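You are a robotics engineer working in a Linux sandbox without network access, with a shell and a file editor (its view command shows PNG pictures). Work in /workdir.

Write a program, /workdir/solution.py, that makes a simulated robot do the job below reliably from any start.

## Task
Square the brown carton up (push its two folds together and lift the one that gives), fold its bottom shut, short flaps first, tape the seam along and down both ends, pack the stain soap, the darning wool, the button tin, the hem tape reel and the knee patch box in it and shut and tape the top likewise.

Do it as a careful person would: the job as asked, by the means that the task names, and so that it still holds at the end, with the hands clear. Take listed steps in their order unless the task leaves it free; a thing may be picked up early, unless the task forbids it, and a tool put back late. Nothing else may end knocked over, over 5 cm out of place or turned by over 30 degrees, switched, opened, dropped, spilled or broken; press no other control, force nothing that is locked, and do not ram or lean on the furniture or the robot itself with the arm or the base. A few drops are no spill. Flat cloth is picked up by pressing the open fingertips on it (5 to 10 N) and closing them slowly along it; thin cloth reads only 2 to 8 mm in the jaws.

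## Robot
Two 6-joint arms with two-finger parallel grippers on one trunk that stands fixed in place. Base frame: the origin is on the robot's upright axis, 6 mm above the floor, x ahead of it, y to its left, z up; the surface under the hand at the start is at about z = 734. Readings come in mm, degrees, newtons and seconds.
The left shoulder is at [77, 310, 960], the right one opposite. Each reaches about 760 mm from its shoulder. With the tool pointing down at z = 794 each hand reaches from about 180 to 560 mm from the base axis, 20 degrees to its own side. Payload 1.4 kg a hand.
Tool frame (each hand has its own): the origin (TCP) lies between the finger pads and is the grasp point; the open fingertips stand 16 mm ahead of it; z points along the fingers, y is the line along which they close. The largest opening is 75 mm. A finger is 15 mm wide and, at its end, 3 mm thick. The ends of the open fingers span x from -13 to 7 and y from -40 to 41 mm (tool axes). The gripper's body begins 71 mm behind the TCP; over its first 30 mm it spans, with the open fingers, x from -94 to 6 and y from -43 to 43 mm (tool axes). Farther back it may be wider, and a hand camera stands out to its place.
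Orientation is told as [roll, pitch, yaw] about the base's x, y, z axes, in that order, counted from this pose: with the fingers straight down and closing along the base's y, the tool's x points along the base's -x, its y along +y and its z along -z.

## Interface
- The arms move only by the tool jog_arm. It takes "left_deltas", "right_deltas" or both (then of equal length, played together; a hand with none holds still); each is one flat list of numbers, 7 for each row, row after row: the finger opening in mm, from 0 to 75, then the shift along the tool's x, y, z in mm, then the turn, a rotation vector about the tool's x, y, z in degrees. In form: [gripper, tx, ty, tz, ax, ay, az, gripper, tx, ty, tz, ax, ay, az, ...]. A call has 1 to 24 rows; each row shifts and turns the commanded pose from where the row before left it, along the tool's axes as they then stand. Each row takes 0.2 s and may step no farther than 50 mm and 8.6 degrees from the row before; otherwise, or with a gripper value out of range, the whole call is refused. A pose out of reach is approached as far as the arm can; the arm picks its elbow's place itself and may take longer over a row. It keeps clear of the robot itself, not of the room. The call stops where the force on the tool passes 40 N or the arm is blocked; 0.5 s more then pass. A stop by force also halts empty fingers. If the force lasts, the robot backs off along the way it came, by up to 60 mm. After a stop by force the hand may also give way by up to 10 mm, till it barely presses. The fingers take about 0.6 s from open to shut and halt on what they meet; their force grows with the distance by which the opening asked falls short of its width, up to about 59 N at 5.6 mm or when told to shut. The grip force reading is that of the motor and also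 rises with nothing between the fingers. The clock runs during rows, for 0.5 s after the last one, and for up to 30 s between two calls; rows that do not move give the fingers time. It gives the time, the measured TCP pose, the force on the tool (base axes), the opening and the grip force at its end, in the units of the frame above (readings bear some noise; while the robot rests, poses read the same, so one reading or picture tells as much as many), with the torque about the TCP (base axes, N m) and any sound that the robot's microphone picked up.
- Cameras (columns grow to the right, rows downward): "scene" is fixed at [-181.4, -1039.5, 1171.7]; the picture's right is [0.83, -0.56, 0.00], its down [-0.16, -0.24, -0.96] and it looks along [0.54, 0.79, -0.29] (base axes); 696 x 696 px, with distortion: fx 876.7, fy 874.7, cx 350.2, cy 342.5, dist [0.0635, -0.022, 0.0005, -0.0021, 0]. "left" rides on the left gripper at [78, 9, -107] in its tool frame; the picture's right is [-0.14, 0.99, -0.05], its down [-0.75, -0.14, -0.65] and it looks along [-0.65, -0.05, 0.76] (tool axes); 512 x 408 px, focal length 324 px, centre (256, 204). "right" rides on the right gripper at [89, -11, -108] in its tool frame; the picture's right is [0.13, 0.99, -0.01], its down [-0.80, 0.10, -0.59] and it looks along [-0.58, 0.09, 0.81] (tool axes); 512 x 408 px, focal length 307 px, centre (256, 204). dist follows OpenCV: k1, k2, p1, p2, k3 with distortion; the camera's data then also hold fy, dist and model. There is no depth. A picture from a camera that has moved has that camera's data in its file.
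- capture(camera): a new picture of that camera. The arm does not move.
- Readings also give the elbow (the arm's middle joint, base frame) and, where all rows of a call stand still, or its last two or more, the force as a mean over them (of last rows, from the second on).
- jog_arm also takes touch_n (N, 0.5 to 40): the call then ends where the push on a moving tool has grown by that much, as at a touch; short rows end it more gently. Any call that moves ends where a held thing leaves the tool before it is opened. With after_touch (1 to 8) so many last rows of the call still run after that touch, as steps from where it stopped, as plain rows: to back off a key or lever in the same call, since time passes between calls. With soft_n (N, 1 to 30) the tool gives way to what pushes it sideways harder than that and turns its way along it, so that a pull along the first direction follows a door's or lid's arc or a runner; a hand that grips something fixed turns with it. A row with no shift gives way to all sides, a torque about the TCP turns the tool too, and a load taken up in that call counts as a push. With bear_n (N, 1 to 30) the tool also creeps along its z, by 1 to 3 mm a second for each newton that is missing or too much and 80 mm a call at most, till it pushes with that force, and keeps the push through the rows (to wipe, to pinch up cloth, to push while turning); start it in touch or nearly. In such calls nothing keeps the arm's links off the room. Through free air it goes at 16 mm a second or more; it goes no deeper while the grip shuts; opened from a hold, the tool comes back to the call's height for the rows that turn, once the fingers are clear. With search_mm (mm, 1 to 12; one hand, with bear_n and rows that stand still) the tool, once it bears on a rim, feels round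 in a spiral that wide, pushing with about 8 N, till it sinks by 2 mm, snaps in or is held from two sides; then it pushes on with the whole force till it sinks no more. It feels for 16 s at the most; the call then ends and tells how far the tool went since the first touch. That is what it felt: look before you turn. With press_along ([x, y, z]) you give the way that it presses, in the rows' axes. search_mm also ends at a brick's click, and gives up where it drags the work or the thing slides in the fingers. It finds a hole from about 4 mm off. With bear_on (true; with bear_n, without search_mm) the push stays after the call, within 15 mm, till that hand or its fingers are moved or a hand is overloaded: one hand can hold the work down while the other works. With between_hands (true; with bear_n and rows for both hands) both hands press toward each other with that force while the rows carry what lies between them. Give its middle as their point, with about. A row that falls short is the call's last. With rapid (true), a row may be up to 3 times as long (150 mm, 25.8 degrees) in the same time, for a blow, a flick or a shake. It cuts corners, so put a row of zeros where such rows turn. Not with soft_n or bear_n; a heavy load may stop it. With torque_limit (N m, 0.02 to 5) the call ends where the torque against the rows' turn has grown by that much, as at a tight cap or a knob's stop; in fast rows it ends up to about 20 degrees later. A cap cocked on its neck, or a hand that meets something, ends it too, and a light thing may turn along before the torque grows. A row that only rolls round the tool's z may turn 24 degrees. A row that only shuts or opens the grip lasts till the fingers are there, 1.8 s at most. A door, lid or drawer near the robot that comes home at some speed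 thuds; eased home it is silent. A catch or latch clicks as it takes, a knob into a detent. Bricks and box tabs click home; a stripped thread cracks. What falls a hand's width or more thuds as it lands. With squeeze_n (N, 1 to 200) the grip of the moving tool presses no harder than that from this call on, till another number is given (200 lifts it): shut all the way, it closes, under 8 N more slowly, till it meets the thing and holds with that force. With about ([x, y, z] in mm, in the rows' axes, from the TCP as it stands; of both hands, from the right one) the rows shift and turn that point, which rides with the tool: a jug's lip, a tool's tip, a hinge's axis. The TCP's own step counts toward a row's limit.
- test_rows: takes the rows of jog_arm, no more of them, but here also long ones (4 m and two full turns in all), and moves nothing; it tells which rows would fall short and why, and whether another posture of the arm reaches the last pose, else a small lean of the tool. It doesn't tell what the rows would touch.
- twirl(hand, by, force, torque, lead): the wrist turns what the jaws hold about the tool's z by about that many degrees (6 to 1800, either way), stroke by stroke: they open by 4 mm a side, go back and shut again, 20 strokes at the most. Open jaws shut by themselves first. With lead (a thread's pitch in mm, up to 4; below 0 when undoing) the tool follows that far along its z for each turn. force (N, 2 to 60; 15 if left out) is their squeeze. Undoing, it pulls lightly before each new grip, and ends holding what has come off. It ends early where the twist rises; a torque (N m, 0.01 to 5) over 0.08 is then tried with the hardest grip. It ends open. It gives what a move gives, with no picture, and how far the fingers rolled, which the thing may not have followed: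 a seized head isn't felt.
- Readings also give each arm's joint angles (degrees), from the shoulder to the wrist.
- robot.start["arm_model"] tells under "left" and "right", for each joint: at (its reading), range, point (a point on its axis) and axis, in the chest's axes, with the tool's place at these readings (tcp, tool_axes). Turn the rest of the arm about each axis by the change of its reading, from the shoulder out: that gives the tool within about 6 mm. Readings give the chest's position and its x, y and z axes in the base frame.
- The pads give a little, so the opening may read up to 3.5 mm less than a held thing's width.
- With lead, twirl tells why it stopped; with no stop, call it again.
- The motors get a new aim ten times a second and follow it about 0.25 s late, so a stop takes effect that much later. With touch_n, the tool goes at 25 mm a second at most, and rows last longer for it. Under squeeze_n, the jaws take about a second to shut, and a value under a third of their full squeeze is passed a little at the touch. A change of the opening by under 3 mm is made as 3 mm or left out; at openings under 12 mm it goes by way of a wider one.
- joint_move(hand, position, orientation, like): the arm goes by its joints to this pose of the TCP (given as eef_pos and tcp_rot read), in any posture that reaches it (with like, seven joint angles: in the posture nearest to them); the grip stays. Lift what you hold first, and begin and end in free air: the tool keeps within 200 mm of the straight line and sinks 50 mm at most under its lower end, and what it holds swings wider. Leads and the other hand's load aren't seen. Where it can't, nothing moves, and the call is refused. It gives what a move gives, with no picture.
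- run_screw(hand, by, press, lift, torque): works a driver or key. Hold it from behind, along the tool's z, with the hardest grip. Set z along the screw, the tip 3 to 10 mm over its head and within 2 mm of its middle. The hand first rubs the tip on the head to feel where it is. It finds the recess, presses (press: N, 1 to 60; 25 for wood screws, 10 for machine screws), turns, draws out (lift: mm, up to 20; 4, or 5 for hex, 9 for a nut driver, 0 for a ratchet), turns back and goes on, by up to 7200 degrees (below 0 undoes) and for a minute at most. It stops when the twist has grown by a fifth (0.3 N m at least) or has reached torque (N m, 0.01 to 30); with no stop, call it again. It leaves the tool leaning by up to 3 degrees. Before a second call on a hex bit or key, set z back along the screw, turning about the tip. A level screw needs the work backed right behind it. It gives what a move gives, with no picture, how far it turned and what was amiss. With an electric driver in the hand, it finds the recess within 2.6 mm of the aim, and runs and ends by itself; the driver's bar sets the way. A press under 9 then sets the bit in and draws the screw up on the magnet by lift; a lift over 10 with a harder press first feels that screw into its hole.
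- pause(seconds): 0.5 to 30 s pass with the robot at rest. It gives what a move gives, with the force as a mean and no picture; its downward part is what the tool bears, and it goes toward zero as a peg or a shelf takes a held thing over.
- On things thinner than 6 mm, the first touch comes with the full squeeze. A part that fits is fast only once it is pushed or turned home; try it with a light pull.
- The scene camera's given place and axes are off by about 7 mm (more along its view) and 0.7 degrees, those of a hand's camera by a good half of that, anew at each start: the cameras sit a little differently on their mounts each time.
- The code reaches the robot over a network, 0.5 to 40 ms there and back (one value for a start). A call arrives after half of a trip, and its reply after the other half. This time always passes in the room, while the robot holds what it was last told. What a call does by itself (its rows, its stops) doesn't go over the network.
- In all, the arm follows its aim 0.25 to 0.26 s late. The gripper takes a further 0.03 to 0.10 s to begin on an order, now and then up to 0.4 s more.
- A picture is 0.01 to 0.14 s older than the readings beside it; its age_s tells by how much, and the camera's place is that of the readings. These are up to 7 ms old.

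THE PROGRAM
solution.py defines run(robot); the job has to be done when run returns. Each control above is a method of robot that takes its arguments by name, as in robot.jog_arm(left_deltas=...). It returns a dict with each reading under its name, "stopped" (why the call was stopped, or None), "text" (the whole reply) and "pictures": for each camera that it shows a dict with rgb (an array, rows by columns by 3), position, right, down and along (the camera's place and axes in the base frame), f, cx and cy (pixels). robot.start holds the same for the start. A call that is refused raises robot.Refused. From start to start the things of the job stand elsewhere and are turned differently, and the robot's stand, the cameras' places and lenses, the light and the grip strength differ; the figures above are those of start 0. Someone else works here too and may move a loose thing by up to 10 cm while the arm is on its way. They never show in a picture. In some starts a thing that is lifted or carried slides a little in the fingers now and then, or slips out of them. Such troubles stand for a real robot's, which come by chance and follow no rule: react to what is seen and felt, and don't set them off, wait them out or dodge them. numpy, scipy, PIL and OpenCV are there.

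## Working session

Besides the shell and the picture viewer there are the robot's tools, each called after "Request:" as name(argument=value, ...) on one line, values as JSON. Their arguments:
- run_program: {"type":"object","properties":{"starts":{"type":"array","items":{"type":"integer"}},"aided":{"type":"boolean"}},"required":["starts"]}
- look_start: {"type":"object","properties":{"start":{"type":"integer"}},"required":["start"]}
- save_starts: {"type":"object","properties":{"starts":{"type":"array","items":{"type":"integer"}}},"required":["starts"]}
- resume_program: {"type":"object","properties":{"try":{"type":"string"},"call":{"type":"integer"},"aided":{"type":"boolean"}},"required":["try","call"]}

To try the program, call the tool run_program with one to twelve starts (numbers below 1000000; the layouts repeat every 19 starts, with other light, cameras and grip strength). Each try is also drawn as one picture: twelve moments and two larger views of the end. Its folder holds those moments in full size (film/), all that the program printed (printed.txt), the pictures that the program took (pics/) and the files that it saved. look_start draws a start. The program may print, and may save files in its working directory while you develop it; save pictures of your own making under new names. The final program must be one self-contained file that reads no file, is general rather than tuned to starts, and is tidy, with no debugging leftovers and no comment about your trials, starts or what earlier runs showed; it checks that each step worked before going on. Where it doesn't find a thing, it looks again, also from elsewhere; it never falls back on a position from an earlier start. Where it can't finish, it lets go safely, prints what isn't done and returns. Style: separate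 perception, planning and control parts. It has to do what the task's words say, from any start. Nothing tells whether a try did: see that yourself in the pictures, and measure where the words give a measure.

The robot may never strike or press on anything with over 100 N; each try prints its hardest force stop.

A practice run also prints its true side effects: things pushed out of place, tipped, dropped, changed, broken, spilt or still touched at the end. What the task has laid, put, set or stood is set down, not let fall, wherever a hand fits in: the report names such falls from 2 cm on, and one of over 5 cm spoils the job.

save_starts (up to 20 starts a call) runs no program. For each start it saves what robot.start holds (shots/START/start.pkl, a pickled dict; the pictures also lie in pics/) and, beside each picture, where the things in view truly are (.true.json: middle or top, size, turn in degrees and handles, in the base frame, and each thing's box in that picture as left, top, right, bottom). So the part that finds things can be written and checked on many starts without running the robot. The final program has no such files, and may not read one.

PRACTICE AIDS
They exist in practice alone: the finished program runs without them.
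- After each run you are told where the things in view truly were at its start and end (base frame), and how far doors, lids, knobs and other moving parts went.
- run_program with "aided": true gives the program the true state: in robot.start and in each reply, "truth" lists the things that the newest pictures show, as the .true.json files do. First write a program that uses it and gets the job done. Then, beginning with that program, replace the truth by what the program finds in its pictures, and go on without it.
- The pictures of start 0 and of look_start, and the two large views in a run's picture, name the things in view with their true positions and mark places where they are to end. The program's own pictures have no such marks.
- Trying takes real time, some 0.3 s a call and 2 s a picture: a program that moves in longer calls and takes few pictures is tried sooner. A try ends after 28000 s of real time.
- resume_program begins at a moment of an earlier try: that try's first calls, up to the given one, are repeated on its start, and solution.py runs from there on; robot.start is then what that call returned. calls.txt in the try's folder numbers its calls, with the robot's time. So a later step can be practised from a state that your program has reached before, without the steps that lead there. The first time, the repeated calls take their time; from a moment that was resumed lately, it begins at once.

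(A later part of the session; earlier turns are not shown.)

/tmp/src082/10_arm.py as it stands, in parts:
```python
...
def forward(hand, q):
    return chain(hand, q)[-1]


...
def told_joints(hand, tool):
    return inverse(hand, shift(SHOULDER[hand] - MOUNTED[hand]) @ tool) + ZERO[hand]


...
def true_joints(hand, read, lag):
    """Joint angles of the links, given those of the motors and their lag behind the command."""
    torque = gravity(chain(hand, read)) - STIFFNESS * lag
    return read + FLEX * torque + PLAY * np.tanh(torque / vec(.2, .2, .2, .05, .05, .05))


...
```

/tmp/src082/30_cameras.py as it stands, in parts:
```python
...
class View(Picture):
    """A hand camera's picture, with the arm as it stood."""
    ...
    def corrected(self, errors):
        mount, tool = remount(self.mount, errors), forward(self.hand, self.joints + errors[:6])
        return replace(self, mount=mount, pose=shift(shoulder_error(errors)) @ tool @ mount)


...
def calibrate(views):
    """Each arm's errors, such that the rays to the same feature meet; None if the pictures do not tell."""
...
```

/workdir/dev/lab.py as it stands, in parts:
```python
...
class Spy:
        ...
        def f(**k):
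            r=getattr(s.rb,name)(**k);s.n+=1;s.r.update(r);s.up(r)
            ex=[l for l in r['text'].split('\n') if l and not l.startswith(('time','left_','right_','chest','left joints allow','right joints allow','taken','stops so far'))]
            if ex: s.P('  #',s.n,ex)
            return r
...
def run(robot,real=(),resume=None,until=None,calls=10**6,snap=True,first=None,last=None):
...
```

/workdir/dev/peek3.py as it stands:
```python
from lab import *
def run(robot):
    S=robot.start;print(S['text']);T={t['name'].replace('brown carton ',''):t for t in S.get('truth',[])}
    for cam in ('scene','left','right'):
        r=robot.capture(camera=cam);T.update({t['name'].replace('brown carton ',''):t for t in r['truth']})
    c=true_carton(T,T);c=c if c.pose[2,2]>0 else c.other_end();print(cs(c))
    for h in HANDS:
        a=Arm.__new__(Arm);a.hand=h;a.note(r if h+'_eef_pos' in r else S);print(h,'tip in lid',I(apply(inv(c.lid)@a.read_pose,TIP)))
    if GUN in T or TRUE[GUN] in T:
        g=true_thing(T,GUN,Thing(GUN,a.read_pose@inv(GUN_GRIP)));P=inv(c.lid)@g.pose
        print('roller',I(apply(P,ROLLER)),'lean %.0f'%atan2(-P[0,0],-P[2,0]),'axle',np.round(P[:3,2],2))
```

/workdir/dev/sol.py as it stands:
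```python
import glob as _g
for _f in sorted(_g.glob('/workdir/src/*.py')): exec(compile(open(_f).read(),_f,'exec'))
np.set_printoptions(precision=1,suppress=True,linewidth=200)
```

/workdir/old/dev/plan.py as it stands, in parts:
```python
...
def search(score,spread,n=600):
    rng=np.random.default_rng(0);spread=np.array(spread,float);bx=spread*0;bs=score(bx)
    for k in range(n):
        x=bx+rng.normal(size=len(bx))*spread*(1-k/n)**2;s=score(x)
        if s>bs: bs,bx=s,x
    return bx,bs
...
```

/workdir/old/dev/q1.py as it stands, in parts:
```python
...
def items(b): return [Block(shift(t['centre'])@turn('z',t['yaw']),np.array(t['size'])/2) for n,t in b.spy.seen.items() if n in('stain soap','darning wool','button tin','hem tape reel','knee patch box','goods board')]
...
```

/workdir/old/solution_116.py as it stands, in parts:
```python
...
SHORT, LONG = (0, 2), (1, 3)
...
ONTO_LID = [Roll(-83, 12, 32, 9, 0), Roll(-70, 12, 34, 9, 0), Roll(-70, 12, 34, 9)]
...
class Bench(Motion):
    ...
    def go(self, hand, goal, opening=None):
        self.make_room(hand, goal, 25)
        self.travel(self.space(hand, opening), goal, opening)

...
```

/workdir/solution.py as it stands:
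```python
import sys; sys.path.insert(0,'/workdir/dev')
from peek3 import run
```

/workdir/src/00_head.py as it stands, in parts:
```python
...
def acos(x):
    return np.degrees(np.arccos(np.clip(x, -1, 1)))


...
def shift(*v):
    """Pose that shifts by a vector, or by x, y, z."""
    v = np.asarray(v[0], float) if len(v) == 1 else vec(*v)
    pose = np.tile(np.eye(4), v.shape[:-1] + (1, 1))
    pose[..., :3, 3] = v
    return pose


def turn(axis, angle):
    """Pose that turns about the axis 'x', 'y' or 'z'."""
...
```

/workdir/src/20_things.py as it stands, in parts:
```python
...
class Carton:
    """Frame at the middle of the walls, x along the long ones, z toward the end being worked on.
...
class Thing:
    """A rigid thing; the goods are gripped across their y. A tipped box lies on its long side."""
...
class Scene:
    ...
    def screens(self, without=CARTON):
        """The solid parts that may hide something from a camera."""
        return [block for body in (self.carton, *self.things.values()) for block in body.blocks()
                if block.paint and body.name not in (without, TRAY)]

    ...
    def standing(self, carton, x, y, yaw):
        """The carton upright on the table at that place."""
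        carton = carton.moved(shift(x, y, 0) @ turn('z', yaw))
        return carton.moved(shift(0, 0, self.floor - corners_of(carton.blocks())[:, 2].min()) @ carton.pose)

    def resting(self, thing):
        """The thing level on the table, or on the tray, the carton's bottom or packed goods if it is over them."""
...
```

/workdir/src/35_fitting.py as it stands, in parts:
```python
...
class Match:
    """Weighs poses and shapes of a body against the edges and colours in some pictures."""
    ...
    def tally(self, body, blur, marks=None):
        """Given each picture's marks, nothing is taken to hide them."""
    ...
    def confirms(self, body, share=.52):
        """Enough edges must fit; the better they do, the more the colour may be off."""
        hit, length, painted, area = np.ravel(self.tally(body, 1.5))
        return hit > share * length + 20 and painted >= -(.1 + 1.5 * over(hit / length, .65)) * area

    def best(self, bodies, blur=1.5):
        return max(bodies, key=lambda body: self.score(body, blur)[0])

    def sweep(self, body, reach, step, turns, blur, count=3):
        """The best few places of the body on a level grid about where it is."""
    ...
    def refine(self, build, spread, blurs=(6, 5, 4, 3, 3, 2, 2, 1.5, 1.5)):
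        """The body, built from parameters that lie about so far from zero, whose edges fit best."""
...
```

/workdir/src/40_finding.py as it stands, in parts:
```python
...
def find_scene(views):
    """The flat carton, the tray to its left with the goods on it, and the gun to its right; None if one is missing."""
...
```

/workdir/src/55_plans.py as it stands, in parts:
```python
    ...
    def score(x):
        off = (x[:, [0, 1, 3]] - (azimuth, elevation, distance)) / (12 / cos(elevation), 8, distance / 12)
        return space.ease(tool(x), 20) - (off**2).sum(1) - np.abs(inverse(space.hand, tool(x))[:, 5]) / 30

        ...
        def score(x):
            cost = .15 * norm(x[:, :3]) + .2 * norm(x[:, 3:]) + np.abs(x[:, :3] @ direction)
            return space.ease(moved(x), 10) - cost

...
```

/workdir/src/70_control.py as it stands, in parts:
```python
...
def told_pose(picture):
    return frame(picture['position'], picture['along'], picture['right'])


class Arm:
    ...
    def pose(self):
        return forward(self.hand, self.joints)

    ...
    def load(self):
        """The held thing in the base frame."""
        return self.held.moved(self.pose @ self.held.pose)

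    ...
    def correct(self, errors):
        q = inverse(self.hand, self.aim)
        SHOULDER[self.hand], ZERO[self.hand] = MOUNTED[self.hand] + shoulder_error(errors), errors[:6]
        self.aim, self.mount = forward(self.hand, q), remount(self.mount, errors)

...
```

```bash
cd /workdir
cp old/solution_116.py solution.py
cat > dev/corner2.py <<'E'
# far corner: true roller path (along,up) and miss
import sys,glob,re
for pat in sys.argv[1:]:
  for d in sorted(glob.glob('/workdir/runs/'+pat)):
    L=open(d+'/log.txt').read().split('\n');out=[];on=False
    for i,l in enumerate(L):
        m=re.search(r'T\[\s*(-?\d+)\s+(-?\d+)\s+(-?\d+)\]',l);h=''
        if i and 'heard' in L[i-1]: h=''.join(w[0] for w in re.findall('rip|snap',L[i-1])).replace('s','S')
        if 'roll_alo' in l and m:
            a,s,z=map(int,m.groups());ms=list(map(int,re.search(r' m\[\s*(-?\d+)\s+(-?\d+)\s+(-?\d+)\]',l).groups()))
            if a<-110 and z<-30: on=True;out=[d.split('_start')[-1]]
            elif on: out.append('%d,%d%s'%(a,z,h)+('(%d)'%s if abs(s)>9 else '')+'|%d,%d'%(ms[0],ms[2]))
            if on and a>-62: print(out[0],*out[-10:]);on=False
E
python3 dev/corner2.py '11[035]_*' '102_*' | cut -c1-200
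```

```text
206 206 -126,-27|2,-3 -125,-18r|2,-3 -129,-3|-2,-2 -123,18|-2,-4 -107,17|-1,-2 -103,12r|-10,-9 -102,12|-12,-9 -79,12r|4,-5 -61,13r|11,-2
206 -135,4|0,-7 -128,21|1,-5 -116,20|1,-2 -106,11r|-5,-7 -105,11|-8,-6 -84,12r|6,-4 -66,11r|10,-2 -66,11|12,1 -64,11|-3,-1 -36,12r|1,0
209 -125,-12r|0,-5 -130,7|-4,-7 -122,22|-1,-3 -108,23|1,-3 -95,11r|-2,-5 -95,12|-5,-5 -76,11r|7,-2 -65,12|8,0 -65,12|8,-1 -56,12r|1,0
209 -124,-12r|2,-4 -132,6|-5,-6 -121,23|0,-3 -105,23|0,-2 -95,12|-1,-5 -94,12r|-3,-4 -76,12r|9,-1 -66,11r|7,0 -65,11|6,0 -57,12|0,0
212 -136,8|-1,-9 -125,23|3,-5 -113,21|2,-2 -104,12r|-2,-5 -104,11|-5,-3 -83,11r|7,0 -70,11r|7,0 -71,11|7,0 -64,11|0,1 -37,11r|2,0
212 -135,7(-12)|1,-7 -129,23(-10)|1,-5 -115,22|0,-3 -109,12r|-4,-5 -107,11|-7,-3 -83,12r|9,-1 -74,11|4,-1 -74,11|4,0 -65,11r|-1,0 -34,12r(-10)|5,-1
214 -126,-3|0,-4 -127,15(-11)|-3,-8 -118,32|0,-6 -107,33|0,-6 -91,12|4,3 -90,12r|0,2 -74,12r|8,1 -67,11|2,0 -68,11|2,0 -52,11r|1,0
214 -125,-13|1,1 -128,8|-3,-4 -120,29|-1,-6 -103,27|2,-3 -90,12r|1,-1 -90,11|-2,-1 -74,12r|7,-1 -63,11r|7,1 -63,11|6,0 -54,11|-1,1
216 -125,-11r|0,-4 -127,6|-1,-5 -118,23|0,-3 -104,25|1,-3 -96,12r|-3,-2 -98,12|-7,-3 -78,11r|5,-1 -66,11r|3,0 -67,11|3,0 -54,12r|1,0
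216 -124,-8|0,-4 -130,12|-5,-8 -118,26|2,-3 -102,25|3,-1 -90,12r|3,0 -88,11|-1,0 -73,11r|7,-1 -64,12r|6,0 -62,12|7,1 -54,12|1,1
217 -125,-13r|2,-2 -125,0|1,0 -119,22|2,-3 -108,24|0,-3 -96,11r|-4,-4 -97,11|-9,-3 -76,11r|7,1 -63,11|5,0 -66,12|5,-1 -55,12r|-1,0
217 -125,-7r(-10)|1,-5 -128,7|-3,-5 -117,25|1,-5 -104,24|2,-2 -92,12r|1,-1 -90,11|-3,-1 -69,11r|11,0 -64,11|5,0 -65,12|5,0 -51,11r|2,1
218 -126,-12r|0,-3 -130,5|-6,-4 -122,23|-1,-3 -104,22|2,0 -95,11r|-3,-4 -95,11|-6,-4 -76,11r|7,0 -62,11|7,0 -62,11|8,1 -54,12r|1,0
218 -125,-18|1,2 -131,3|-4,-3 -121,23|0,-4 -108,23|1,-3 -96,12r|-1,-5 -95,12|-3,-4 -74,11r|9,-1 -70,12r|3,-1 -68,11|3,1 -56,12|1,0
218 -126,-12r|1,-1 -130,5|-3,-3 -120,25|0,-4 -106,26|0,-4 -92,12r|1,-3 -93,12|-2,-2 -78,11r|5,0 -65,11r|4,-1 -66,11|4,0 -55,11|1,0
219 -128,-17r|1,0 -128,6|-3,-8 -118,21|3,-4 -107,23|3,-3 -97,11r|-2,-5 -96,11|-6,-5 -80,12r|7,-3 -65,11r|8,-1 -65,11|7,0 -55,11r|0,0
219 -126,-11r|2,-3 -130,10|-2,-7 -122,26|2,-4 -105,25|3,-4 -94,11r|0,-2 -95,12|-5,-4 -75,11r|10,0 -67,12r|4,-2 -65,11|6,2 -55,12|0,-1
220 -126,-12r|0,-5 -128,7|-2,-6 -124,25|-3,-5 -109,23|-1,-3 -97,12r|-3,-5 -97,12|-7,-6 -78,12r|5,-2 -62,11r|8,-1 -63,12|7,-1 -55,11r|1,0
220 -125,-12|1,-2 -128,8|-2,-7 -119,24|2,-3 -107,24|0,-2 -93,12|-1,-3 -95,11r|-3,-3 -76,11|6,-1 -65,11r|5,-1 -66,11|3,0 -57,12r|-1,0
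221 -131,8|-3,-5 -125,23|3,0 -115,28|-1,-4 -99,12r|2,0 -100,12|-2,0 -77,12r|14,0 -71,11r|7,1 -75,11|2,0 -64,12r|0,0 -36,11r|3,1
221 -134,14|-6,-8 -130,31|-2,-6 -113,28|2,-1 -96,12|3,2 -98,12r|0,3 -83,11r|7,1 -74,12|4,1 -72,11|4,0 -63,12r|1,0 -39,12r|1,1
222 -124,-19r|4,1 -133,5|-3,-8 -125,18|0,-2 -110,21|1,-3 -102,12r|-5,-6 -99,12|-7,-6 -81,12r|6,-2 -67,12r|8,-1 -66,12|8,0 -55,12r|3,0
222 -134,5|-1,-5 -129,23(-11)|0,-4 -112,22|3,-1 -103,12r|-3,-4 -104,12|-7,-3 -84,12r|8,0 -70,11|6,-1 -70,11|6,0 -62,12r|0,0 -38,11r|-1,-1
223 -127,-12r|0,-3 -128,3|-2,-4 -119,24|2,-6 -105,23|1,-3 -97,12r|-3,-5 -97,12|-6,-4 -79,12r|4,-2 -64,12r|7,0 -63,11|6,0 -54,12|2,0
223 -126,-10|1,-2 -128,6|-2,-3 -122,28|0,-5 -102,26|3,-4 -93,11r|1,-1 -93,12|-3,-1 -75,12r|10,0 -62,11|7,0 -63,11|6,-1 -52,12r|3,1
224 -126,0|-3,-5 -124,19(-10)|-3,-9 -116,36(-10)|-1,-6 -100,34|2,-3 -85,12r|4,5 -85,12|2,4 -73,11r|5,1 -64,12|3,1 -64,12|2,0 -52,11r|-2,0
224 -125,-5|-4,-3 -125,13|-7,-6 -112,31|0,-5 -98,31|1,-2 -83,12r|6,3 -82,12|3,2 -73,11|7,0 -62,12r|2,-2 -62,12|3,2 -48,12r|4,0
225 -127,-5|1,-5 -127,11|-2,-7 -120,28|0,-5 -105,28|1,-4 -95,12r|-1,0 -93,11|-5,0 -77,11|5,1 -67,12r|5,1 -67,12|4,0 -58,12r|-2,1
225 -126,-8r|6,-3 -134,11(-12)|-3,-7 -127,27(-11)|-1,-4 -110,28|0,-4 -96,11r|1,-1 -96,11|-3,1 -80,11r|8,0 -70,12r|3,-1 -72,12|4,1 -56,11r|1,-1
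215 -125,-26|0,-3 -125,-16r|0,-5 -125,-8|0,-4 -128,11|-4,-7 -120,26|-1,-2 -105,27|1,-3 -92,12|-1,0 -94,12r|-5,0 -76,13r|7,2 -60,11|6,0
215 -125,-10r|1,-3 -128,9|-2,-8 -119,23|3,-2 -106,26|0,-4 -94,11r|-1,-2 -95,11|-5,-2 -74,11r|10,0 -67,12r|6,1 -67,12|5,-1 -59,12|-2,0
215 -125,-10r|1,-5 -129,10|-4,-10 -120,24|2,-5 -106,21|1,-1 -95,11r|-3,-4 -95,12|-7,-4 -78,12r|5,-1 -67,12r|4,0 -66,11|3,0 -56,11|-1,1
217 -126,-10r|1,-4 -127,9|-1,-8 -118,22|3,-2 -106,23|0,-3 -96,11r|-4,-3 -96,11|-8,-3 -71,11r|10,0 -65,12|4,0 -64,11|4,-1 -53,11r|1,1
217 -127,-9r|2,-5 -128,9|-2,-10 -118,22|3,-3 -107,22|2,-1 -93,11|0,-3 -92,11r|-3,-3 -71,11r|11,-1 -65,11r|4,-1 -64,11|5,1 -51,12r|5,1
223 -125,-12r|0,-3 -130,5|-4,-3 -118,23|2,-4 -106,23|1,-1 -98,12|-3,-3 -96,11r|-6,-3 -78,11r|5,1 -64,12r|6,0 -63,11|6,-1 -54,11r|2,0
223 -125,-24|0,-8 -125,-19r|0,-4 -125,-11|0,-4 -130,7|-4,-5 -121,25|0,-4 -107,27|-1,-5 -92,12r|0,-2 -92,11|-3,-2 -74,12r|7,-2 -61,11r|9,2
226 -126,-14|1,2 -123,6|2,-3 -129,31|-7,-8 -109,27|-1,-3 -95,11r|-2,1 -95,11|-5,0 -76,11r|9,1 -64,12|8,0 -63,12|8,0 -55,11r|0,-1
227 -126,-21|1,5 -126,-4r|1,4 -121,27|0,-9 -108,24|-1,-4 -99,12r|-3,-5 -96,11|-6,-5 -74,11r|10,-3 -65,11|7,-1 -65,11|8,0 -57,12r|1,0
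227 -126,-19r|0,1 -130,0|-2,-2 -123,23|-1,-5 -108,20|0,-1 -97,12r|-1,-5 -96,12|-7,-8 -76,12r|8,-5 -65,12r|8,-1 -65,12|9,2 -59,12|-1,-1
228 -125,-13r|0,-3 -131,5|-3,-5 -120,21|1,-2 -107,23|1,-3 -96,11r|-3,-4 -98,12|-7,-5 -80,12r|6,-1 -63,12r|9,-1 -63,12|9,0 -55,12r|2,0
228 -127,-10r|0,-4 -130,8|-3,-6 -119,25|1,-4 -106,26|1,-5 -94,12|0,-3 -94,12r|-3,-3 -77,12r|9,-1 -64,11|8,-1 -66,12|6,0 -55,11r|1,-1
228 -125,-15r|1,-1 -127,2|-2,-2 -122,28|-2,-9 -109,25|0,-4 -93,12|1,-4 -92,12r|-2,-5 -75,12r|10,-1 -67,11|5,0 -68,12|4,0 -57,12r|0,-1
228 -127,-15|2,0 -136,9|-7,-8 -121,23|1,-3 -110,25|0,-3 -98,12|-2,-2 -95,11r|-4,-3 -78,12r|8,-1 -65,11r|7,0 -65,11|7,0 -54,11|3,0
229 -126,-14r|1,-1 -129,7|-3,-6 -120,26|1,-6 -106,24|2,-3 -96,12r|-1,-4 -96,12|-6,-5 -78,11r|6,-2 -65,11r|6,0 -66,12|6,0 -55,11r|1,0
229 -126,-15r|1,-3 -127,5|-1,-7 -120,22|1,-5 -103,22|3,-4 -96,12r|-2,-7 -95,12|-5,-7 -76,12r|9,-4 -63,12|8,-1 -63,12|8,0 -57,11r|0,0
229 -127,-29|1,-6 -126,-26|0,0 -125,-14r|1,-2 -128,7|-3,-8 -118,19|0,-1 -103,23|1,-5 -94,12r|-2,-5 -93,11|-4,-6 -75,12r|9,-2 -60,12r|8,-1
230 -124,-12r|1,-2 -128,8|-2,-6 -120,24|0,-4 -105,26|3,-4 -92,12r|1,-2 -94,12|-3,-2 -75,12r|9,-1 -65,11|6,0 -66,11|5,0 -57,12r|1,1
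230 -125,-12r|0,-3 -128,7|-3,-8 -119,23|1,-4 -104,22|3,-2 -94,11r|-1,-4 -95,11|-4,-3 -76,12r|8,-1 -62,11r|7,0 -63,11|7,0 -54,12|2,1
231 -135,9|-3,-8 -125,24|0,-4 -108,26|2,-6 -97,11r|0,-3 -98,12|-5,-3 -77,12r|10,0 -67,12r|7,1 -67,12|6,0 -62,12|-2,0 -32,12r|3,0
231 -128,-14(-10)|6,0 -134,8|-4,-8 -125,22|0,-2 -111,22|0,-2 -100,12r|-2,-4 -99,12|-6,-4 -76,11r|11,0 -68,12r|7,1 -70,12|4,0 -57,11r|2,0
232 -126,-13r|0,-4 -125,4|0,-5 -121,26|0,-6 -104,23|2,-4 -94,12r|0,-4 -94,12|-3,-3 -76,12r|10,-1 -65,11r|6,0 -67,11|4,0 -56,11r|1,1
232 -125,-17r|3,0 -129,3|-2,-6 -122,17|3,1 -110,23|1,-4 -99,11r|-2,-5 -99,12|-7,-7 -78,11r|7,-3 -68,12r|7,-1 -66,11|9,1 -57,11|1,-1
233 -124,-9r|1,-3 -127,9|0,-6 -121,27|-1,-5 -105,25(-10)|1,-3 -91,12r|4,-2 -91,11|-1,-2 -80,12|6,0 -65,12r|6,0 -66,11|6,1 -53,12r|2,-1
233 -126,-3(-12)|1,-21 -111,9r(-23)|13,-25 -80,13(-29)|42,-20 -123,9|1,0 -117,23|1,4 -102,28|2,1 -88,12|2,4 -88,11r|-1,5 -75,12|6,3 -61,11r|5,0
234 -125,-15r|1,-2 -126,0|0,-2 -119,21|1,-3 -108,22|-1,-3 -97,11r|-4,-6 -97,11|-8,-5 -79,12r|5,-2 -62,11r|7,0 -63,11|6,0 -55,11r|1,0
234 -126,-15r|1,-2 -127,-1|-1,-2 -122,24|-1,-6 -107,20|0,-2 -99,11r|-6,-6 -99,11|-10,-6 -76,11r|7,-2 -66,11r|4,-1 -66,11|4,0 -58,11|-3,0
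234 -127,-11r|1,-4 -129,5|-2,-5 -118,20|3,-1 -107,21|0,-1 -98,12|-4,-5 -97,12r|-7,-4 -77,12r|7,0 -64,11|6,0 -64,11|6,-1 -55,12r|0,0
234 -127,-16r|1,-2 -132,1|-3,-2 -124,21|0,-3 -108,25|1,-6 -97,12r|-1,-4 -98,11|-6,-5 -75,11r|8,-2 -66,11r|7,-1 -66,11|8,1 -56,11|0,0
234 -126,-13r|1,-3 -127,6|-2,-7 -118,22|2,-4 -107,23|-1,-5 -94,12r|-1,-5 -92,11|-4,-4 -75,11r|7,-1 -65,11r|4,0 -67,12|4,-1 -50,11r|3,0
234 -126,-9|1,-7 -127,8|-2,-9 -118,23|2,-5 -104,21|2,-2 -96,12r|-2,-4 -94,11|-5,-4 -73,11r|10,-1 -67,11r|5,0 -65,11|6,0 -55,11|1,0
196 196 -125,-30|1,3 -127,-12r|1,-5 -126,-2|-1,-1 -123,20|-2,-3 -105,22|2,-3 -97,12r|-3,-6 -95,11|-7,-6 -79,12r|5,-2 -61,12r|9,0
196 -125,-18|0,2 -128,6|0,-7 -124,23|-2,-4 -107,23|0,-3 -93,11r|0,-4 -94,12|-4,-5 -78,12r|6,-1 -64,12r|7,-1 -64,12|8,1 -54,12|1,0
197 -126,-8(-12)|1,-6 -128,10(-11)|-2,-9 -118,20(-11)|3,-1 -106,24(-10)|1,-4 -95,12r|-3,-5 -95,12|-6,-4 -77,12r|5,-1 -62,12r|7,0 -62,12|7,0 -55,11r(-10)|0,0
197 -126,-13|1,-2 -129,9|-2,-8 -119,23(-13)|2,-3 -105,22(-11)|2,-1 -95,12|-1,-5 -94,11r|-5,-5 -75,12r|9,-2 -65,12|6,0 -65,12|5,-1 -60,12|-3,1
197 -127,-11|0,-4 -126,-4|-1,4 -118,26(-10)|3,-7 -106,22|2,-2 -95,12r|-3,-5 -95,12r|-4,-5 -76,12r|8,-2 -64,11|6,-1 -64,11|6,0 -58,12r|-2,0
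198 -126,-21r|2,6 -128,0r|0,0 -121,23|-1,-3 -105,24|3,-2 -96,12|-1,-3 -95,12r|-6,-3 -71,11r|11,0 -65,12|5,0 -67,12|4,0 -53,12r|2,-1
198 -127,-12r|0,-3 -124,10(-10)|3,-10 -122,23(-11)|-1,-3 -106,23(-12)|1,-3 -97,13r(-10)|-2,-4 -95,12|-7,-4 -74,12r|9,0 -62,11|7,1 -66,12|4,0 -57,12r|-2,0
198 -98,13r(-18)|28,-27 -121,13(-11)|5,-12 -121,18|0,2 -108,24|1,-3 -95,12|-2,-3 -97,12|-7,-2 -74,12r|10,-1 -66,12|5,0 -66,12|3,0 -57,11r|-3,1
199 -127,-7|1,-3 -133,13|-7,-7 -119,26|-1,-1 -106,29|2,-2 -90,11|1,2 -91,11r|-3,2 -75,12r|8,1 -65,11|3,0 -66,11|2,0 -56,12r|-1,0
199 -125,-10r|1,0 -128,7|-1,-2 -123,30|-3,-6 -104,29|1,-4 -90,12|3,2 -89,11r|0,1 -76,12|6,1 -64,12r|5,0 -65,11|4,1 -55,12|0,-1
200 -127,-8|1,-3 -128,9|-3,-4 -122,28|-1,-5 -104,28|2,-4 -90,12r|3,-1 -91,12|-1,-1 -75,12r|8,-1 -65,12|6,0 -66,12|4,0 -56,12r|1,0
200 -128,-6|0,-3 -133,13|-6,-7 -120,29|0,-4 -102,29|1,-4 -87,11|4,1 -89,11r|-1,1 -75,11r|7,0 -67,12r|2,-1 -65,11|3,1 -52,11r|2,1
201 -127,-10|0,0 -127,7|-2,-2 -124,29|-3,-5 -107,28|0,-3 -93,12r|0,-1 -92,11|-3,-1 -76,11r|7,-1 -67,12|4,0 -65,12|4,0 -52,12r|3,-1
201 -126,-9r|-1,-2 -121,15r|6,-10 -125,29|-5,-5 -106,31|1,-5 -95,12|0,1 -93,12r|-3,0 -77,12r|7,0 -69,11|1,0 -69,11|1,0 -58,11r|-2,0
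201 -125,-21|0,2 -126,13|1,-14 -124,19|-3,-2 -106,22(-10)|2,-4 -97,12r|-2,-8 -95,12|-4,-8 -77,12r|8,-4 -66,12r|6,-1 -67,12|6,-1 -59,12r|-1,0
202 -136,7|-5,-5 -128,24|0,-2 -115,24|1,0 -105,12r|-2,0 -106,12|-6,0 -83,12r|11,2 -74,12r|7,0 -74,12|7,0 -66,11|-1,0 -37,11r|3,0
202 -130,6(-21)|2,-8 -124,25(-18)|0,-8 -110,21(-17)|3,-3 -109,11|-4,-5 -109,11r|-9,-4 -90,12r|6,0 -76,12r|6,0 -76,12|5,0 -69,11r|-3,0 -41,11r|0,-1
202 -128,10(-16)|1,-7 -127,35(-15)|-3,-12 -108,29(-15)|1,-5 -102,11r|1,0 -103,12|-2,0 -85,12r|10,2 -79,12|3,0 -78,11|2,0 -69,11r|-4,0 -42,12r|1,1
203 -126,-24|5,1 -135,0|-3,-7 -122,15|3,-3 -112,15|2,-2 -109,12r|-9,-9 -110,12|-12,-9 -86,12r|3,-6 -65,11r|11,-3 -65,11|10,-2 -61,12|1,1
```

```bash
cd /workdir && sed -n 1,130p src/55_plans.py; sed -n '/^def side_flaps/,/^# ====/p' src/55_plans.py
```

```text
# ============================================================== planning: looking

PARKED = {'left': vec(5, -20, 10, 70, 0, 0), 'right': vec(-25, -20, 10, 70, 0, 0)}
TABLE_AT_MOST = 770
PAST_FINGERS = 10       # how far from the middle of a picture its open part lies
WHOLE_FINGERS, BUT_TIPS, BUT_PADS = 20, 0, -30


def room(scene, hand, opening, keep=WHOLE_FINGERS, without=None):
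    """Space of a hand at work, without the carton; keep tells how much of the fingers must stay clear."""
    balls = hand_balls(hand, opening)
    return Space(hand, balls[balls[:, 2] < keep], scene.floor, scene.blocks(without))


def settle(score, spread, start, what, at_least=-6, **search):
    x, best = best_of(score, spread, np.array(start, float), **search)
    if best < at_least:
        raise Trouble(f'no posture was found to {what}')
    return x


def pointing(azimuth, pitch, roll=0):
    return turn('z', azimuth) @ turn('y', 90 + pitch) @ turn('z', roll)


def unseen_space(hand):
    """What is safe before anything has been seen: well above the table and near the robot."""
    return Space(hand, hand_balls(hand, 75), TABLE_AT_MOST + 80, [Block(shift(900, 0, 900), vec(260, 900, 500))])


def survey_postures(space, mount, start, count, seed):
    """Postures as unlike as can be from which the camera sees the table, in a short order."""
    hand = space.hand
    q = np.random.default_rng(seed).uniform((-55, -35, -50, -30, -60, -100), (55, 50, 45, 82, 60, 100), (12000, 6))
    camera = forward(hand, q) @ mount
    sight = axis(camera @ turn('x', PAST_FINGERS), 'z')
    distance = (place(camera)[:, 2] - TABLE_AT_MOST) / np.maximum(-sight[:, 2], .01)
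    seen = place(camera) + distance[:, None] * sight
    fit = ((distance < 480) & (sight[:, 2] < -.5) & (np.abs(seen[:, 0] - 530) < 140) & (place(camera)[:, 0] > 150)
           & (np.abs(seen[:, 1] - (0 if hand == 'left' else -230)) < (220 if hand == 'left' else 340)))
    q = q[fit]
    q = q[space.clearance(q) > 40]
    chosen = [q[0]]
    while len(chosen) < count:
        chosen.append(q[norm((q[:, None] - chosen) / q.std(0)).min(1).argmax()])
    ordered = [start]
    while chosen:
        ordered.append(chosen.pop(np.abs(chosen - ordered[-1]).sum(1).argmin()))
    return forward(hand, np.array(ordered[1:]))


def plan_look(space, mount, target, azimuth, elevation, distance, present):
    """Tool pose that shows the target past the fingers from about that direction; the present one if it will do."""
    def tool(x):
        sight = shift(target) @ pointing(180 + x[..., 0], x[..., 1], x[..., 2]) @ shift(0, 0, -x[..., 3])
        return sight @ turn('x', -PAST_FINGERS) @ inv(mount)

    def score(x):
        off = (x[:, [0, 1, 3]] - (azimuth, elevation, distance)) / (12 / cos(elevation), 8, distance / 12)
        return space.ease(tool(x), 20) - (off**2).sum(1) - np.abs(inverse(space.hand, tool(x))[:, 5]) / 30

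    starts = [(azimuth, elevation, roll, distance) for roll in range(0, 360, 45)]
    best = tool(settle(score, (20, 10, 25, 30), starts, 'look', -25, rounds=6))
    facing = unit(apply(inv(present @ mount @ turn('x', PAST_FINGERS)), target))[2] > cos(8)
    return present if facing and norm(place(present @ mount) - place(best @ mount)) < distance / 5 else best


def way_out(space, pose, direction, steps):
    """Poses, one after another, that draw the fingertips away in a direction, turning the hand as needed."""
    way = [pose]
    for step in steps:
        def moved(x, tip=apply(way[-1], TIP), step=step):
            return shift(tip + step * direction + x[..., :3]) @ spin(x[..., 3:]) @ shift(-tip) @ way[-1]

        def score(x):
            cost = .15 * norm(x[:, :3]) + .2 * norm(x[:, 3:]) + np.abs(x[:, :3] @ direction)
            return space.ease(moved(x), 10) - cost

        way.append(moved(best_of(score, vec(1, 1, 1, .5, .5, .5) * step / 5, rounds=6, count=80)[0]))
    return np.array(way)


# ============================================================== planning: the carton

FORK, WIDE_FORK = 45, 70
LEDGE_CORNER = vec(5, -3, 16)
OUTER_TIP, INNER_TIP = TIP - Y * WIDE_FORK / 2, TIP + Y * (FORK / 2 + 1.5)
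DOWN = frame(0 * Z, -Z, -Y)
PLANTED_TO = 50


def plan_ledge(scene):
    """The left fingertips beside the strip of the lower long flap that the upper layer leaves bare."""
    space = room(scene, 'left', 0, BUT_PADS).besides([*scene.carton.blocks(), Block(BODY[0].pose, BODY[0].half + 10)])

    def tool(x, y, z):
        return scene.carton.left_fold @ shift(124, y, z) @ pointing(*x.T) @ shift(-LEDGE_CORNER)

    def score(x):
        ease = space.least(tool(x, -136, 0), tool(x, -128, 4), enough=5)
        return ease - np.abs(x - (14, 42, 90)) @ (.08, .15, .3) - over(8, x[:, 0])

    x = settle(score, (10, 6, 5), (14, 42, 90), 'hold the flat carton down', -15)
    return lambda y, z: tool(x, y, z)


def plan_lift(scene):
    """The right hand's outer finger as a ramp under the right fold, near the held flap."""
    space = room(scene, 'right', WIDE_FORK, BUT_PADS)

    def tool(x, corner, out=0, up=0):
        at = shift(LENGTH + (WIDTH - 3) * cos(corner) + out, -100, 1.5 + (WIDTH - 3) * sin(corner) + up)
        return scene.carton.left_fold @ at @ turn('y', x[..., 0]) @ DOWN @ turn('y', x[..., 1]) @ shift(-OUTER_TIP)

    def score(x):
        return space.least(tool(x[:, None], vec(0, 20, 50), 16, 6), enough=8) - np.abs(x - (35, 0)) @ (.3, .2)

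    x = settle(score, (10, 10), (35, 0), 'lift the fold')
    return lambda *where: tool(x, *where)


def plan_squaring(scene):
    """Both hands on the folds, as functions of the corner's angle.

    The left fingertips first stand on the table as a stop. They would jam if they slid on it,
    so they rise up the wall before the carton is slid into the open.
    """
    carton, start = scene.carton, scene.carton.left_fold @ shift(-6, 0, 0)
    rising, sliding, there = np.maximum(PLANTED_TO + vec(0, 12, 46), carton.corner + vec(0, 6, 25))
    nearby = corners_of([block for name in (TRAY, *GOODS) for block in scene.things[name].blocks()])
def side_flaps(carton):
    """The long flap on each hand's side."""
    return dict(zip(HANDS, sorted(LONG, key=lambda k: -carton.wall(k)[1, 3])))


BROKEN_AT, BROKEN_REST, SPRUNG_BACK = 52, 27, 52


def plan_breaking(scene, k):
    """The right hand pinching a long flap, by the flap's angle."""
    carton = scene.carton
    shut, apart = (room(scene, 'right', opening, BUT_TIPS).besides(carton.blocks([k])) for opening in (4, 40))

    def tool(x, angle, out=0):
        at = carton.flap(k, angle) @ shift(x[..., 0], 0, 56 + out)
        return at @ turn('y', 180 + x[..., 1]) @ turn('z', 180 * (x[..., 2] > 0)) @ shift(-TIP)

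    def score(x):
        bent = shut.least(tool(x[:, None], np.linspace(carton.upper[k], BROKEN_AT, 3)), enough=8)
        ease = np.minimum(bent, apart.least(tool(x[:, None], vec(carton.upper[k], BROKEN_REST), 40)))
        return ease - .02 * np.abs(x[:, :2]).sum(1) - over(np.abs(x[:, 0]), 65)

    x = settle(score, (20, 20, 1), np.outer((-1, 0, 1), (50, 65, 0)), 'bend a long flap')
    return lambda *where: tool(x, *where)


def plan_long_flap(scene, hand):
    """Shut fingertips on the outside of this hand's long flap, by the flap's angle."""
    carton = scene.carton
    k, angles = side_flaps(carton)[hand], np.linspace(0, 90, 4)
    outward = axis(carton.wall(k), 'y')
    far_half = Block(frame(place(carton.pose) - 300 * outward, outward, Z), vec(900, 900, 300))
    space = room(scene, hand, 0, BUT_TIPS).besides([far_half, *carton.blocks([k])])
    flap = replace(space, blocks=[carton.flap_block(k, angles)])

    def tool(x, angle, off=0):
        at = shift(place(carton.flap(k, angle) @ shift(0, BOARD / 2 + 1 + off, 60)))
        return at @ spin(x[..., :3]) @ frame(0 * Z, -outward - Z, -Z) @ turn('z', x[..., 3]) @ shift(-TIP)

    def score(x):
        poses = tool(x[:, None], angles)
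        return np.minimum(space.least(poses, tool(x, 0, 25), enough=15), 1.5 * flap.least(poses)) - .03 * norm(x[:, :3])

    x = settle(score, (20, 20, 20, 60), (0, 0, 0, 0), 'fold a long flap')
    return lambda *where: tool(x, *where)


def plan_turning_over(scene):
    """Course of an axle through the long walls and the centre of weight, and the hands at its ends.

    Only the pads grip, not the fingers' slick backs, so one hand must always be square to its wall:
    the left one at first, and the right one when the left has to rise clear of the goods.
    """
    carton, (x, y, yaw) = scene.carton, scene.upturned
    leftward = axis(carton.wall(side_flaps(carton)['left']), 'y')
    start = frame(apply(carton.pose, (0, 0, -14)), Z, np.cross(leftward, Z))
    end = shift(x, y, scene.floor + 14 + (HEIGHT + BOARD) / 2) @ turn('z', yaw)
    by = 45 + wrap(135 - atan2(*axis(inv(start) @ carton.pose, 'z')[::2]))
    share = np.clip(np.arange(-3, 11) / 6, 0, 1)
    course = between(start, end, share)
    course[:, 2, 3] = np.interp(range(14), (0, 3, 9, 13),
                                (start[2, 3], scene.floor + 195, scene.floor + 170, end[2, 3]))
    checked = [0, 3, 5, 7, 9, 11, 12, 13]

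    def grip(hand, side, shifting, duty):
        space = room(scene, hand, 0, BUT_PADS)
        inward = -side * axis(course[checked], 'y') - .05 * Z

        def tool(p, k, off=0):
            tilt = p[..., :2] + p[..., 3:] * np.interp(k, *shifting)[..., None]
            at = course[k] @ shift(0, side * (WIDTH / 2 + BOARD + 2 + off), 0)
            return at @ pointing(tilt[..., 0] - 90 * side, tilt[..., 1], p[..., 2] - side * by * share[k]) @ shift(-TIP)

        def score(p):
            poses = tool(p[:, None], checked)
            edgewise, flatwise = ((axis(poses, name) * inward).sum(-1) for name in 'xy')
            skew = np.max([np.abs(flatwise), .03 - edgewise, edgewise - .35], 0)
            ease = space.least(poses, tool(p[:, None], [0, 13], 25), enough=8)
            return ease - skew**2 @ duty - over(skew, .5).max(1) * 60 - .03 * norm(p[:, 3:])

        starts = [(*tilt, roll, -tilt[0], 5) for tilt in ((0, 8), (-16, 22)) for roll in range(15, 360, 60)]
        p = settle(score, (8, 6, 25, 8, 10), starts, 'turn the carton over', -10, rounds=9, count=400)
        return lambda *where: tool(p, *where)

    tools = {'left': grip('left', 1, ((10, 11, 12, 13), (0, .1, .5, 1)), (90, 90, 90, 90, 90, 90, 10, 3)),
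             'right': grip('right', -1, ((3, 9), (0, 1)), (2, 2, 2, 2, 30, 60, 90, 90))}
    return course, tools, carton.moved(end @ turn('y', by) @ inv(start) @ carton.pose)


# ============================================================== planning: taping
```

```bash
cd /workdir && cat src/30_cameras.py | sed -n 1,75p; cat dev/ed.py; cat dev/st.py; cat dev/packsim.py
```

```text
# ============================================================== perception: cameras

FINGER = np.array([(8, -1, 18), (-9, -1, 18), (8, 5, 18), (9, -2, -66), (-50, -2, -66), (9, 24, -60), (-50, 24, -60)])
RAIL = CORNERS * (52, 95, 10) + (-42, 0, -75)
SLANTS = 12


class Picture:
    """Has rgb, focal, centre, pose, and free: the pixels that show the room."""

    def project(self, points):
        """Columns and rows of points in the picture."""
        own = (points - place(self.pose)) @ self.pose[:3, :3]
        return self.centre + self.focal * own[..., :2] / np.maximum(own[..., 2:], 1)

    def rays(self, pixels):
        return unit(np.c_[(pixels - self.centre) / self.focal, np.ones(len(pixels))])

    def pixel(self, spots):
        """Indices of the pixels nearest to columns and rows."""
        return tuple(np.int16(np.clip(spot + .5, 0, size - 1)) for spot, size in zip(spots[::-1], self.free.shape))

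    def colours(self, points):
        """The colours of points; not a number where the picture does not show them."""
        pixel = self.pixel(np.moveaxis(self.project(points), -1, 0))
        return np.where(self.free[pixel][..., None], self.rgb[pixel], np.float32('nan'))

    def outline(self, points):
        return cv2.convexHull(np.int32(np.clip(self.project(points), -5000, 5000)))

    @cached_property
    def edges(self):
        """For each slant, the distance from each pixel to the nearest edge of about that slant, in quarter pixels."""
        smooth = cv2.GaussianBlur(np.log(self.rgb + np.float32(40)), (0, 0), 1)
        channels = cv2.transform(smooth, np.array([[1, 1, 1], [3, -3, 0], [1.2, 1.2, -2.4]]) / 3)
        dx, dy = cv2.Sobel(channels, -1, 1, 0), cv2.Sobel(channels, -1, 0, 1)
        xx, xy, yy = (np.einsum('ijk,ijk->ij', a, b) for a, b in ((dx, dx), (dx, dy), (dy, dy)))
        across = atan2(cv2.GaussianBlur(2 * xy, (0, 0), 1.5), cv2.GaussianBlur(xx - yy, (0, 0), 1.5)) / 2
        strength = 1000 * np.sqrt(xx + yy)
        grain = max(np.percentile(strength[self.free], 30), 15)
        strength -= cv2.morphologyEx(cv2.blur(strength, (3, 3)), cv2.MORPH_OPEN, np.ones((7, 7))).clip(0, strength)
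        ridges = cv2.Canny(np.int16(strength * cos(across)), np.int16(strength * sin(across)), 3 * grain, 5 * grain,
                           L2gradient=True)
        rows, columns = np.nonzero(ridges * self.free)
        distances = np.ones((SLANTS, *ridges.shape), np.uint8)
        for k, plain in enumerate(distances):
            like = np.abs(wrap(across[rows, columns] + 90 - 180 * k / SLANTS, 180)) < 15
            plain[rows[like], columns[like]] = 0
            plain[:] = np.minimum(cv2.distanceTransform(plain, cv2.DIST_L2, 3), 60) * 4
        return distances


@dataclass(eq=False)
class View(Picture):
    """A hand camera's picture, with the arm as it stood."""
    hand: str
    rgb: np.ndarray
    focal: float
    centre: np.ndarray
    joints: np.ndarray
    mount: np.ndarray
    opening: float
    pose: np.ndarray
    other_arm: tuple = ((), ())

    @cached_property
    def free(self):
        free = np.ones(self.rgb.shape[:2], np.uint8)
        finger = FINGER + Y * self.opening / 2
        for part in (RAIL, finger, finger * (1, -1, 1)):
            cv2.fillConvexPoly(free, self.outline(apply(self.pose @ inv(self.mount), part)), 0)
        for centre, radius in zip(*self.other_arm):
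            depth = apply(inv(self.pose), centre)[2]
            if depth > 50:
                cv2.circle(free, np.int32(self.project(centre)), int(self.focal * radius / depth), 0, -1)
def sub(f,a,b,n=1):
    import glob
    if not f.startswith('/'): f=glob.glob('/workdir/src/%s*'%f)[0]
    s=open(f).read(); assert s.count(a)>=1,(f,a); assert n==0 or s.count(a)==1,('many',f,a); open(f,'w').write(s.replace(a,b))
def cut(f,a,b,new):
    """replace from marker a up to (not including) marker b"""
    import glob
    if not f.startswith('/'): f=glob.glob('/workdir/src/%s*'%f)[0]
    s=open(f).read(); i=s.index(a); j=len(s) if b is None else s.index(b,i+1); open(f,'w').write(s[:i]+new+s[j:])
from sol import *
import sol,lab,pickle,glob
from lab import I,cs
np.set_printoptions(precision=1,suppress=True,linewidth=170)
def state(p):
    st=pickle.load(open(sorted(glob.glob('/workdir/runs/'+p+'*'))[0],'rb'))
    if 'cal' in st: SHOULDER.update(st['cal'][0]);ZERO.update(st['cal'][1])
    return st['bench']
def dry(k,n=0):
    fs=sorted(glob.glob('/workdir/view/dry/%d_*.pkl'%k),key=lambda f:int(f.split('_')[-1][:-4]));return [s for s in (pickle.load(open(f,'rb')) for f in fs) if s][n]
"""random arrangements of goods: can each be picked or handed on?"""
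from st import *
from lab import ts
import sys,time
best=[];ob=sol.best_of
def bo(*a,**k):
    r=ob(*a,**k)
    if len(r[0])==5: best.append(r[1])
    return r
sol.best_of=bo
for k in map(int,sys.argv[1:]):
  n=[l.split()[1] for l in open('/workdir/view/dry/%d.txt'%k) if l.startswith('MARK') and 'stain' in l][0];o=[]
  for rep in range(3):
    s=pickle.load(open('/workdir/view/dry/%d_%s.pkl'%(k,n),'rb'));rng=np.random.default_rng(k*10+rep);P=[place(s.things[g].pose) for g in GOODS];yaw=heading(s.things[TRAY].pose)
    for _ in range(500):
        for g,p in zip(GOODS,rng.permutation(P)): s.things[g]=s.resting(Thing(g,shift(p)@turn('z',yaw+90*rng.integers(4)+rng.uniform(-40,40))))
        if all(block_distance(s.things[g].balls()[:,:3],[b for h in GOODS if h!=g for b in s.things[h].blocks()]).min()>26 for g in GOODS): break
    w=''
    for g in GOODS:
        th=s.things[g];tilt=stowing_tilt(th);pick=plan_pick(s,'right',th,tilt)
        if pick and not pick.strained: w+='. '
        else:
            try:
                best.clear();pk,way=plan_handing_on(s,th,tilt);s.things[g]=th=s.resting(th.moved(way[0]@inv(pk.grip)));p2=plan_pick(s,'right',th,tilt)
                w+='%.0f/%.0f%s '%(*best,'!NONE' if not p2 else 's' if p2.strained else '')
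            except Trouble as t: w+=('f' if pick else 'FAIL')+('(reach) ' if 'reach' in str(t) else '(%.0f) '%best[-1])
        s.things[g]=th.moved(s.carton.pose)
    o.append(w)
  print(k,'| '.join(o),flush=True)
```

```bash
cd /workdir && cat > dev/off.py <<'E'
"""rebuild views of an unaided run from its pictures (lag unknown)"""
from st import *
from lab import ts
import json,os
from PIL import Image
class Off:
    def __init__(s,run):
        s.d='/workdir/runs/'+run+'/pics/';s.fs=sorted(glob.glob(s.d+'*.png'),key=lambda f:int(os.path.basename(f).split('_')[0]))
        S=pickle.load(open('/workdir/shots/%s/start.pkl'%run.split('start')[1],'rb'));s.arms={h:Arm(h,S) for h in HANDS}
        V=[s.view(f) for f in s.fs[3:31]];c='/tmp/off_%s.pkl'%run
        if os.path.exists(c): e,s.scene=pickle.load(open(c,'rb'))
        else:
            e=calibrate(V);s.scene=find_scene([v.corrected(e[v.hand]) for v in V]);pickle.dump((e,s.scene),open(c,'wb'))
        for h in HANDS: s.arms[h].correct(e[h])
    def view(s,f,gap=75):
        if isinstance(f,int): f=glob.glob(s.d+'%03d_*.png'%f)[0]
        h=f.split('_')[-1][:-4];a=s.arms[h];p=json.load(open(f[:-3]+'json'))
        q=true_joints(h,told_joints(h,told_pose(p)@inv(a.told_mount)),np.zeros(6))
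        return View(h,np.array(Image.open(f).convert('RGB')),p['f'],vec(p['cx'],p['cy'])-.5,q,a.mount,gap,forward(h,q)@a.mount)
E
```

```text
(no output)
```

Request:
save_starts(starts=[235,245])

```text
shots/235: start.pkl, pics/000_scene.true.json, pics/000_right.true.json, pics/000_left.true.json
shots/245: start.pkl, pics/000_scene.true.json, pics/000_right.true.json, pics/000_left.true.json
```

```bash
cd /workdir && cat > dev/o1.py <<'E'
from off import *
o=Off('116_start235');s=o.scene;print(s.floor,[(n,ts(t)) for n,t in s.things.items()])
s.carton=s.standing(Carton(np.eye(4),90,(0,0,0,0),(90,)*4),430,-215,96)
for ns in ([542],[542,544],[563],[571],[590],[598],[612],[620]):
    V=[o.view(n) for n in ns]
    for tipped in (0,1):
      for spread in ((10,10,1.5,.4,.4,8),(10,10,3,4,4,8)):
        th=s.resting(Thing('darning wool',shift(374,-18,0)@turn('z',90),tipped));m=Match(V,th,s.palette,s.screens(th.name))
        pk=m.sweep(th,125,8,np.arange(-90,90,12),4);t=m.best([m.refine(partial(nudged,s.resting(p)),spread) for p in [th]+pk]);h,l,p,a=np.ravel(m.tally(t,1.5))
        print(ns,tipped,spread[3],ts(t),'tilt %.1f'%acos(t.pose[2,2]),'hit %.2f len %.0f paint %.2f score %.0f'%(h/l,l,p/a,m.score(t)[0]),m.confirms(t))
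E
time dev/py dev/o1.py
```

```text
735.0149249122131 [('tray', '[468 136 736] y15'), ('tape gun', '[504 -520 762] y-20'), ('stain soap', '[370 168 756] y-77'), ('darning wool', '[468 115 759] y6'), ('button tin', '[391 88 755] y15'), ('hem tape reel', '[455 180 755] y13'), ('knee patch box', '[569 154 750] y73')]
[542] 0 0.4 [367 -18 755] y5 tilt 0.1 hit 0.41 len 464 paint 0.92 score 307 False
[542] 0 4 [371 -19 754] y179 tilt 9.4 hit 0.72 len 459 paint 0.97 score 465 True
[542] 1 0.4 [364 -14 761] y-179 tilt 0.3 hit 0.56 len 458 paint 0.91 score 361 True
[542] 1 4 [366 -14 761] y1 tilt 8.4 hit 0.69 len 463 paint 0.92 score 439 True
[542, 544] 0 0.4 [372 -19 754] y-2 tilt 0.3 hit 0.44 len 819 paint 0.89 score 494 False
[542, 544] 0 4 [370 -18 755] y180 tilt 10.8 hit 0.68 len 822 paint 0.93 score 728 True
[542, 544] 1 0.4 [365 -15 761] y-179 tilt 0.3 hit 0.53 len 820 paint 0.89 score 553 False
[542, 544] 1 4 [366 -13 761] y-178 tilt 8.5 hit 0.64 len 826 paint 0.88 score 667 True
[563] 0 0.4 [369 -20 755] y-180 tilt 0.1 hit 0.53 len 472 paint 0.98 score 392 False
[563] 0 4 [369 -21 755] y1 tilt 7.7 hit 0.79 len 473 paint 0.95 score 512 True
[563] 1 0.4 [366 -16 760] y2 tilt 0.2 hit 0.70 len 470 paint 0.93 score 451 True
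[563] 1 4 [366 -16 761] y-179 tilt 3.4 hit 0.73 len 474 paint 0.92 score 471 True
[571] 0 0.4 [369 -23 755] y-180 tilt 0.2 hit 0.55 len 472 paint 0.85 score 360 False
[571] 0 4 [367 -22 755] y-179 tilt 8.0 hit 0.74 len 476 paint 0.94 score 491 True
[571] 1 0.4 [364 -18 761] y3 tilt 0.2 hit 0.68 len 472 paint 0.89 score 433 True
[571] 1 4 [364 -17 761] y2 tilt 3.9 hit 0.70 len 477 paint 0.87 score 444 True
[590] 0 0.4 [369 -21 754] y2 tilt 0.1 hit 0.80 len 466 paint 0.90 score 483 True
[590] 0 4 [368 -21 753] y-179 tilt 2.8 hit 0.81 len 465 paint 0.83 score 466 True
[590] 1 0.4 [365 -16 760] y3 tilt 0.1 hit 0.74 len 464 paint 0.85 score 438 True
[590] 1 4 [365 -16 759] y2 tilt 1.9 hit 0.76 len 463 paint 0.82 score 434 True
[598] 0 0.4 [368 -23 754] y2 tilt 0.1 hit 0.87 len 465 paint 0.93 score 524 True
[598] 0 4 [368 -23 753] y2 tilt 1.8 hit 0.86 len 463 paint 0.92 score 517 True
[598] 1 0.4 [365 -18 759] y3 tilt 0.1 hit 0.74 len 463 paint 0.87 score 440 True
[598] 1 4 [365 -18 759] y3 tilt 1.1 hit 0.76 len 461 paint 0.87 score 447 True
[612] 0 0.4 [368 -21 754] y2 tilt 0.1 hit 0.85 len 470 paint 0.93 score 523 True
[612] 0 4 [368 -21 753] y2 tilt 1.4 hit 0.86 len 468 paint 0.91 score 521 True
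[612] 1 0.4 [366 -16 759] y3 tilt 0.1 hit 0.71 len 468 paint 0.86 score 428 True
[612] 1 4 [366 -16 758] y3 tilt 0.6 hit 0.73 len 465 paint 0.88 score 441 True
[620] 0 0.4 [368 -22 754] y3 tilt 0.1 hit 0.83 len 469 paint 0.93 score 512 True
[620] 0 4 [368 -22 753] y2 tilt 2.1 hit 0.84 len 468 paint 0.90 score 509 True
[620] 1 0.4 [365 -17 759] y2 tilt 0.0 hit 0.71 len 467 paint 0.87 score 432 True
[620] 1 4 [365 -17 759] y3 tilt 0.7 hit 0.71 len 466 paint 0.85 score 424 True
real	0m19.629s
user	0m19.547s
sys	0m0.372s
```

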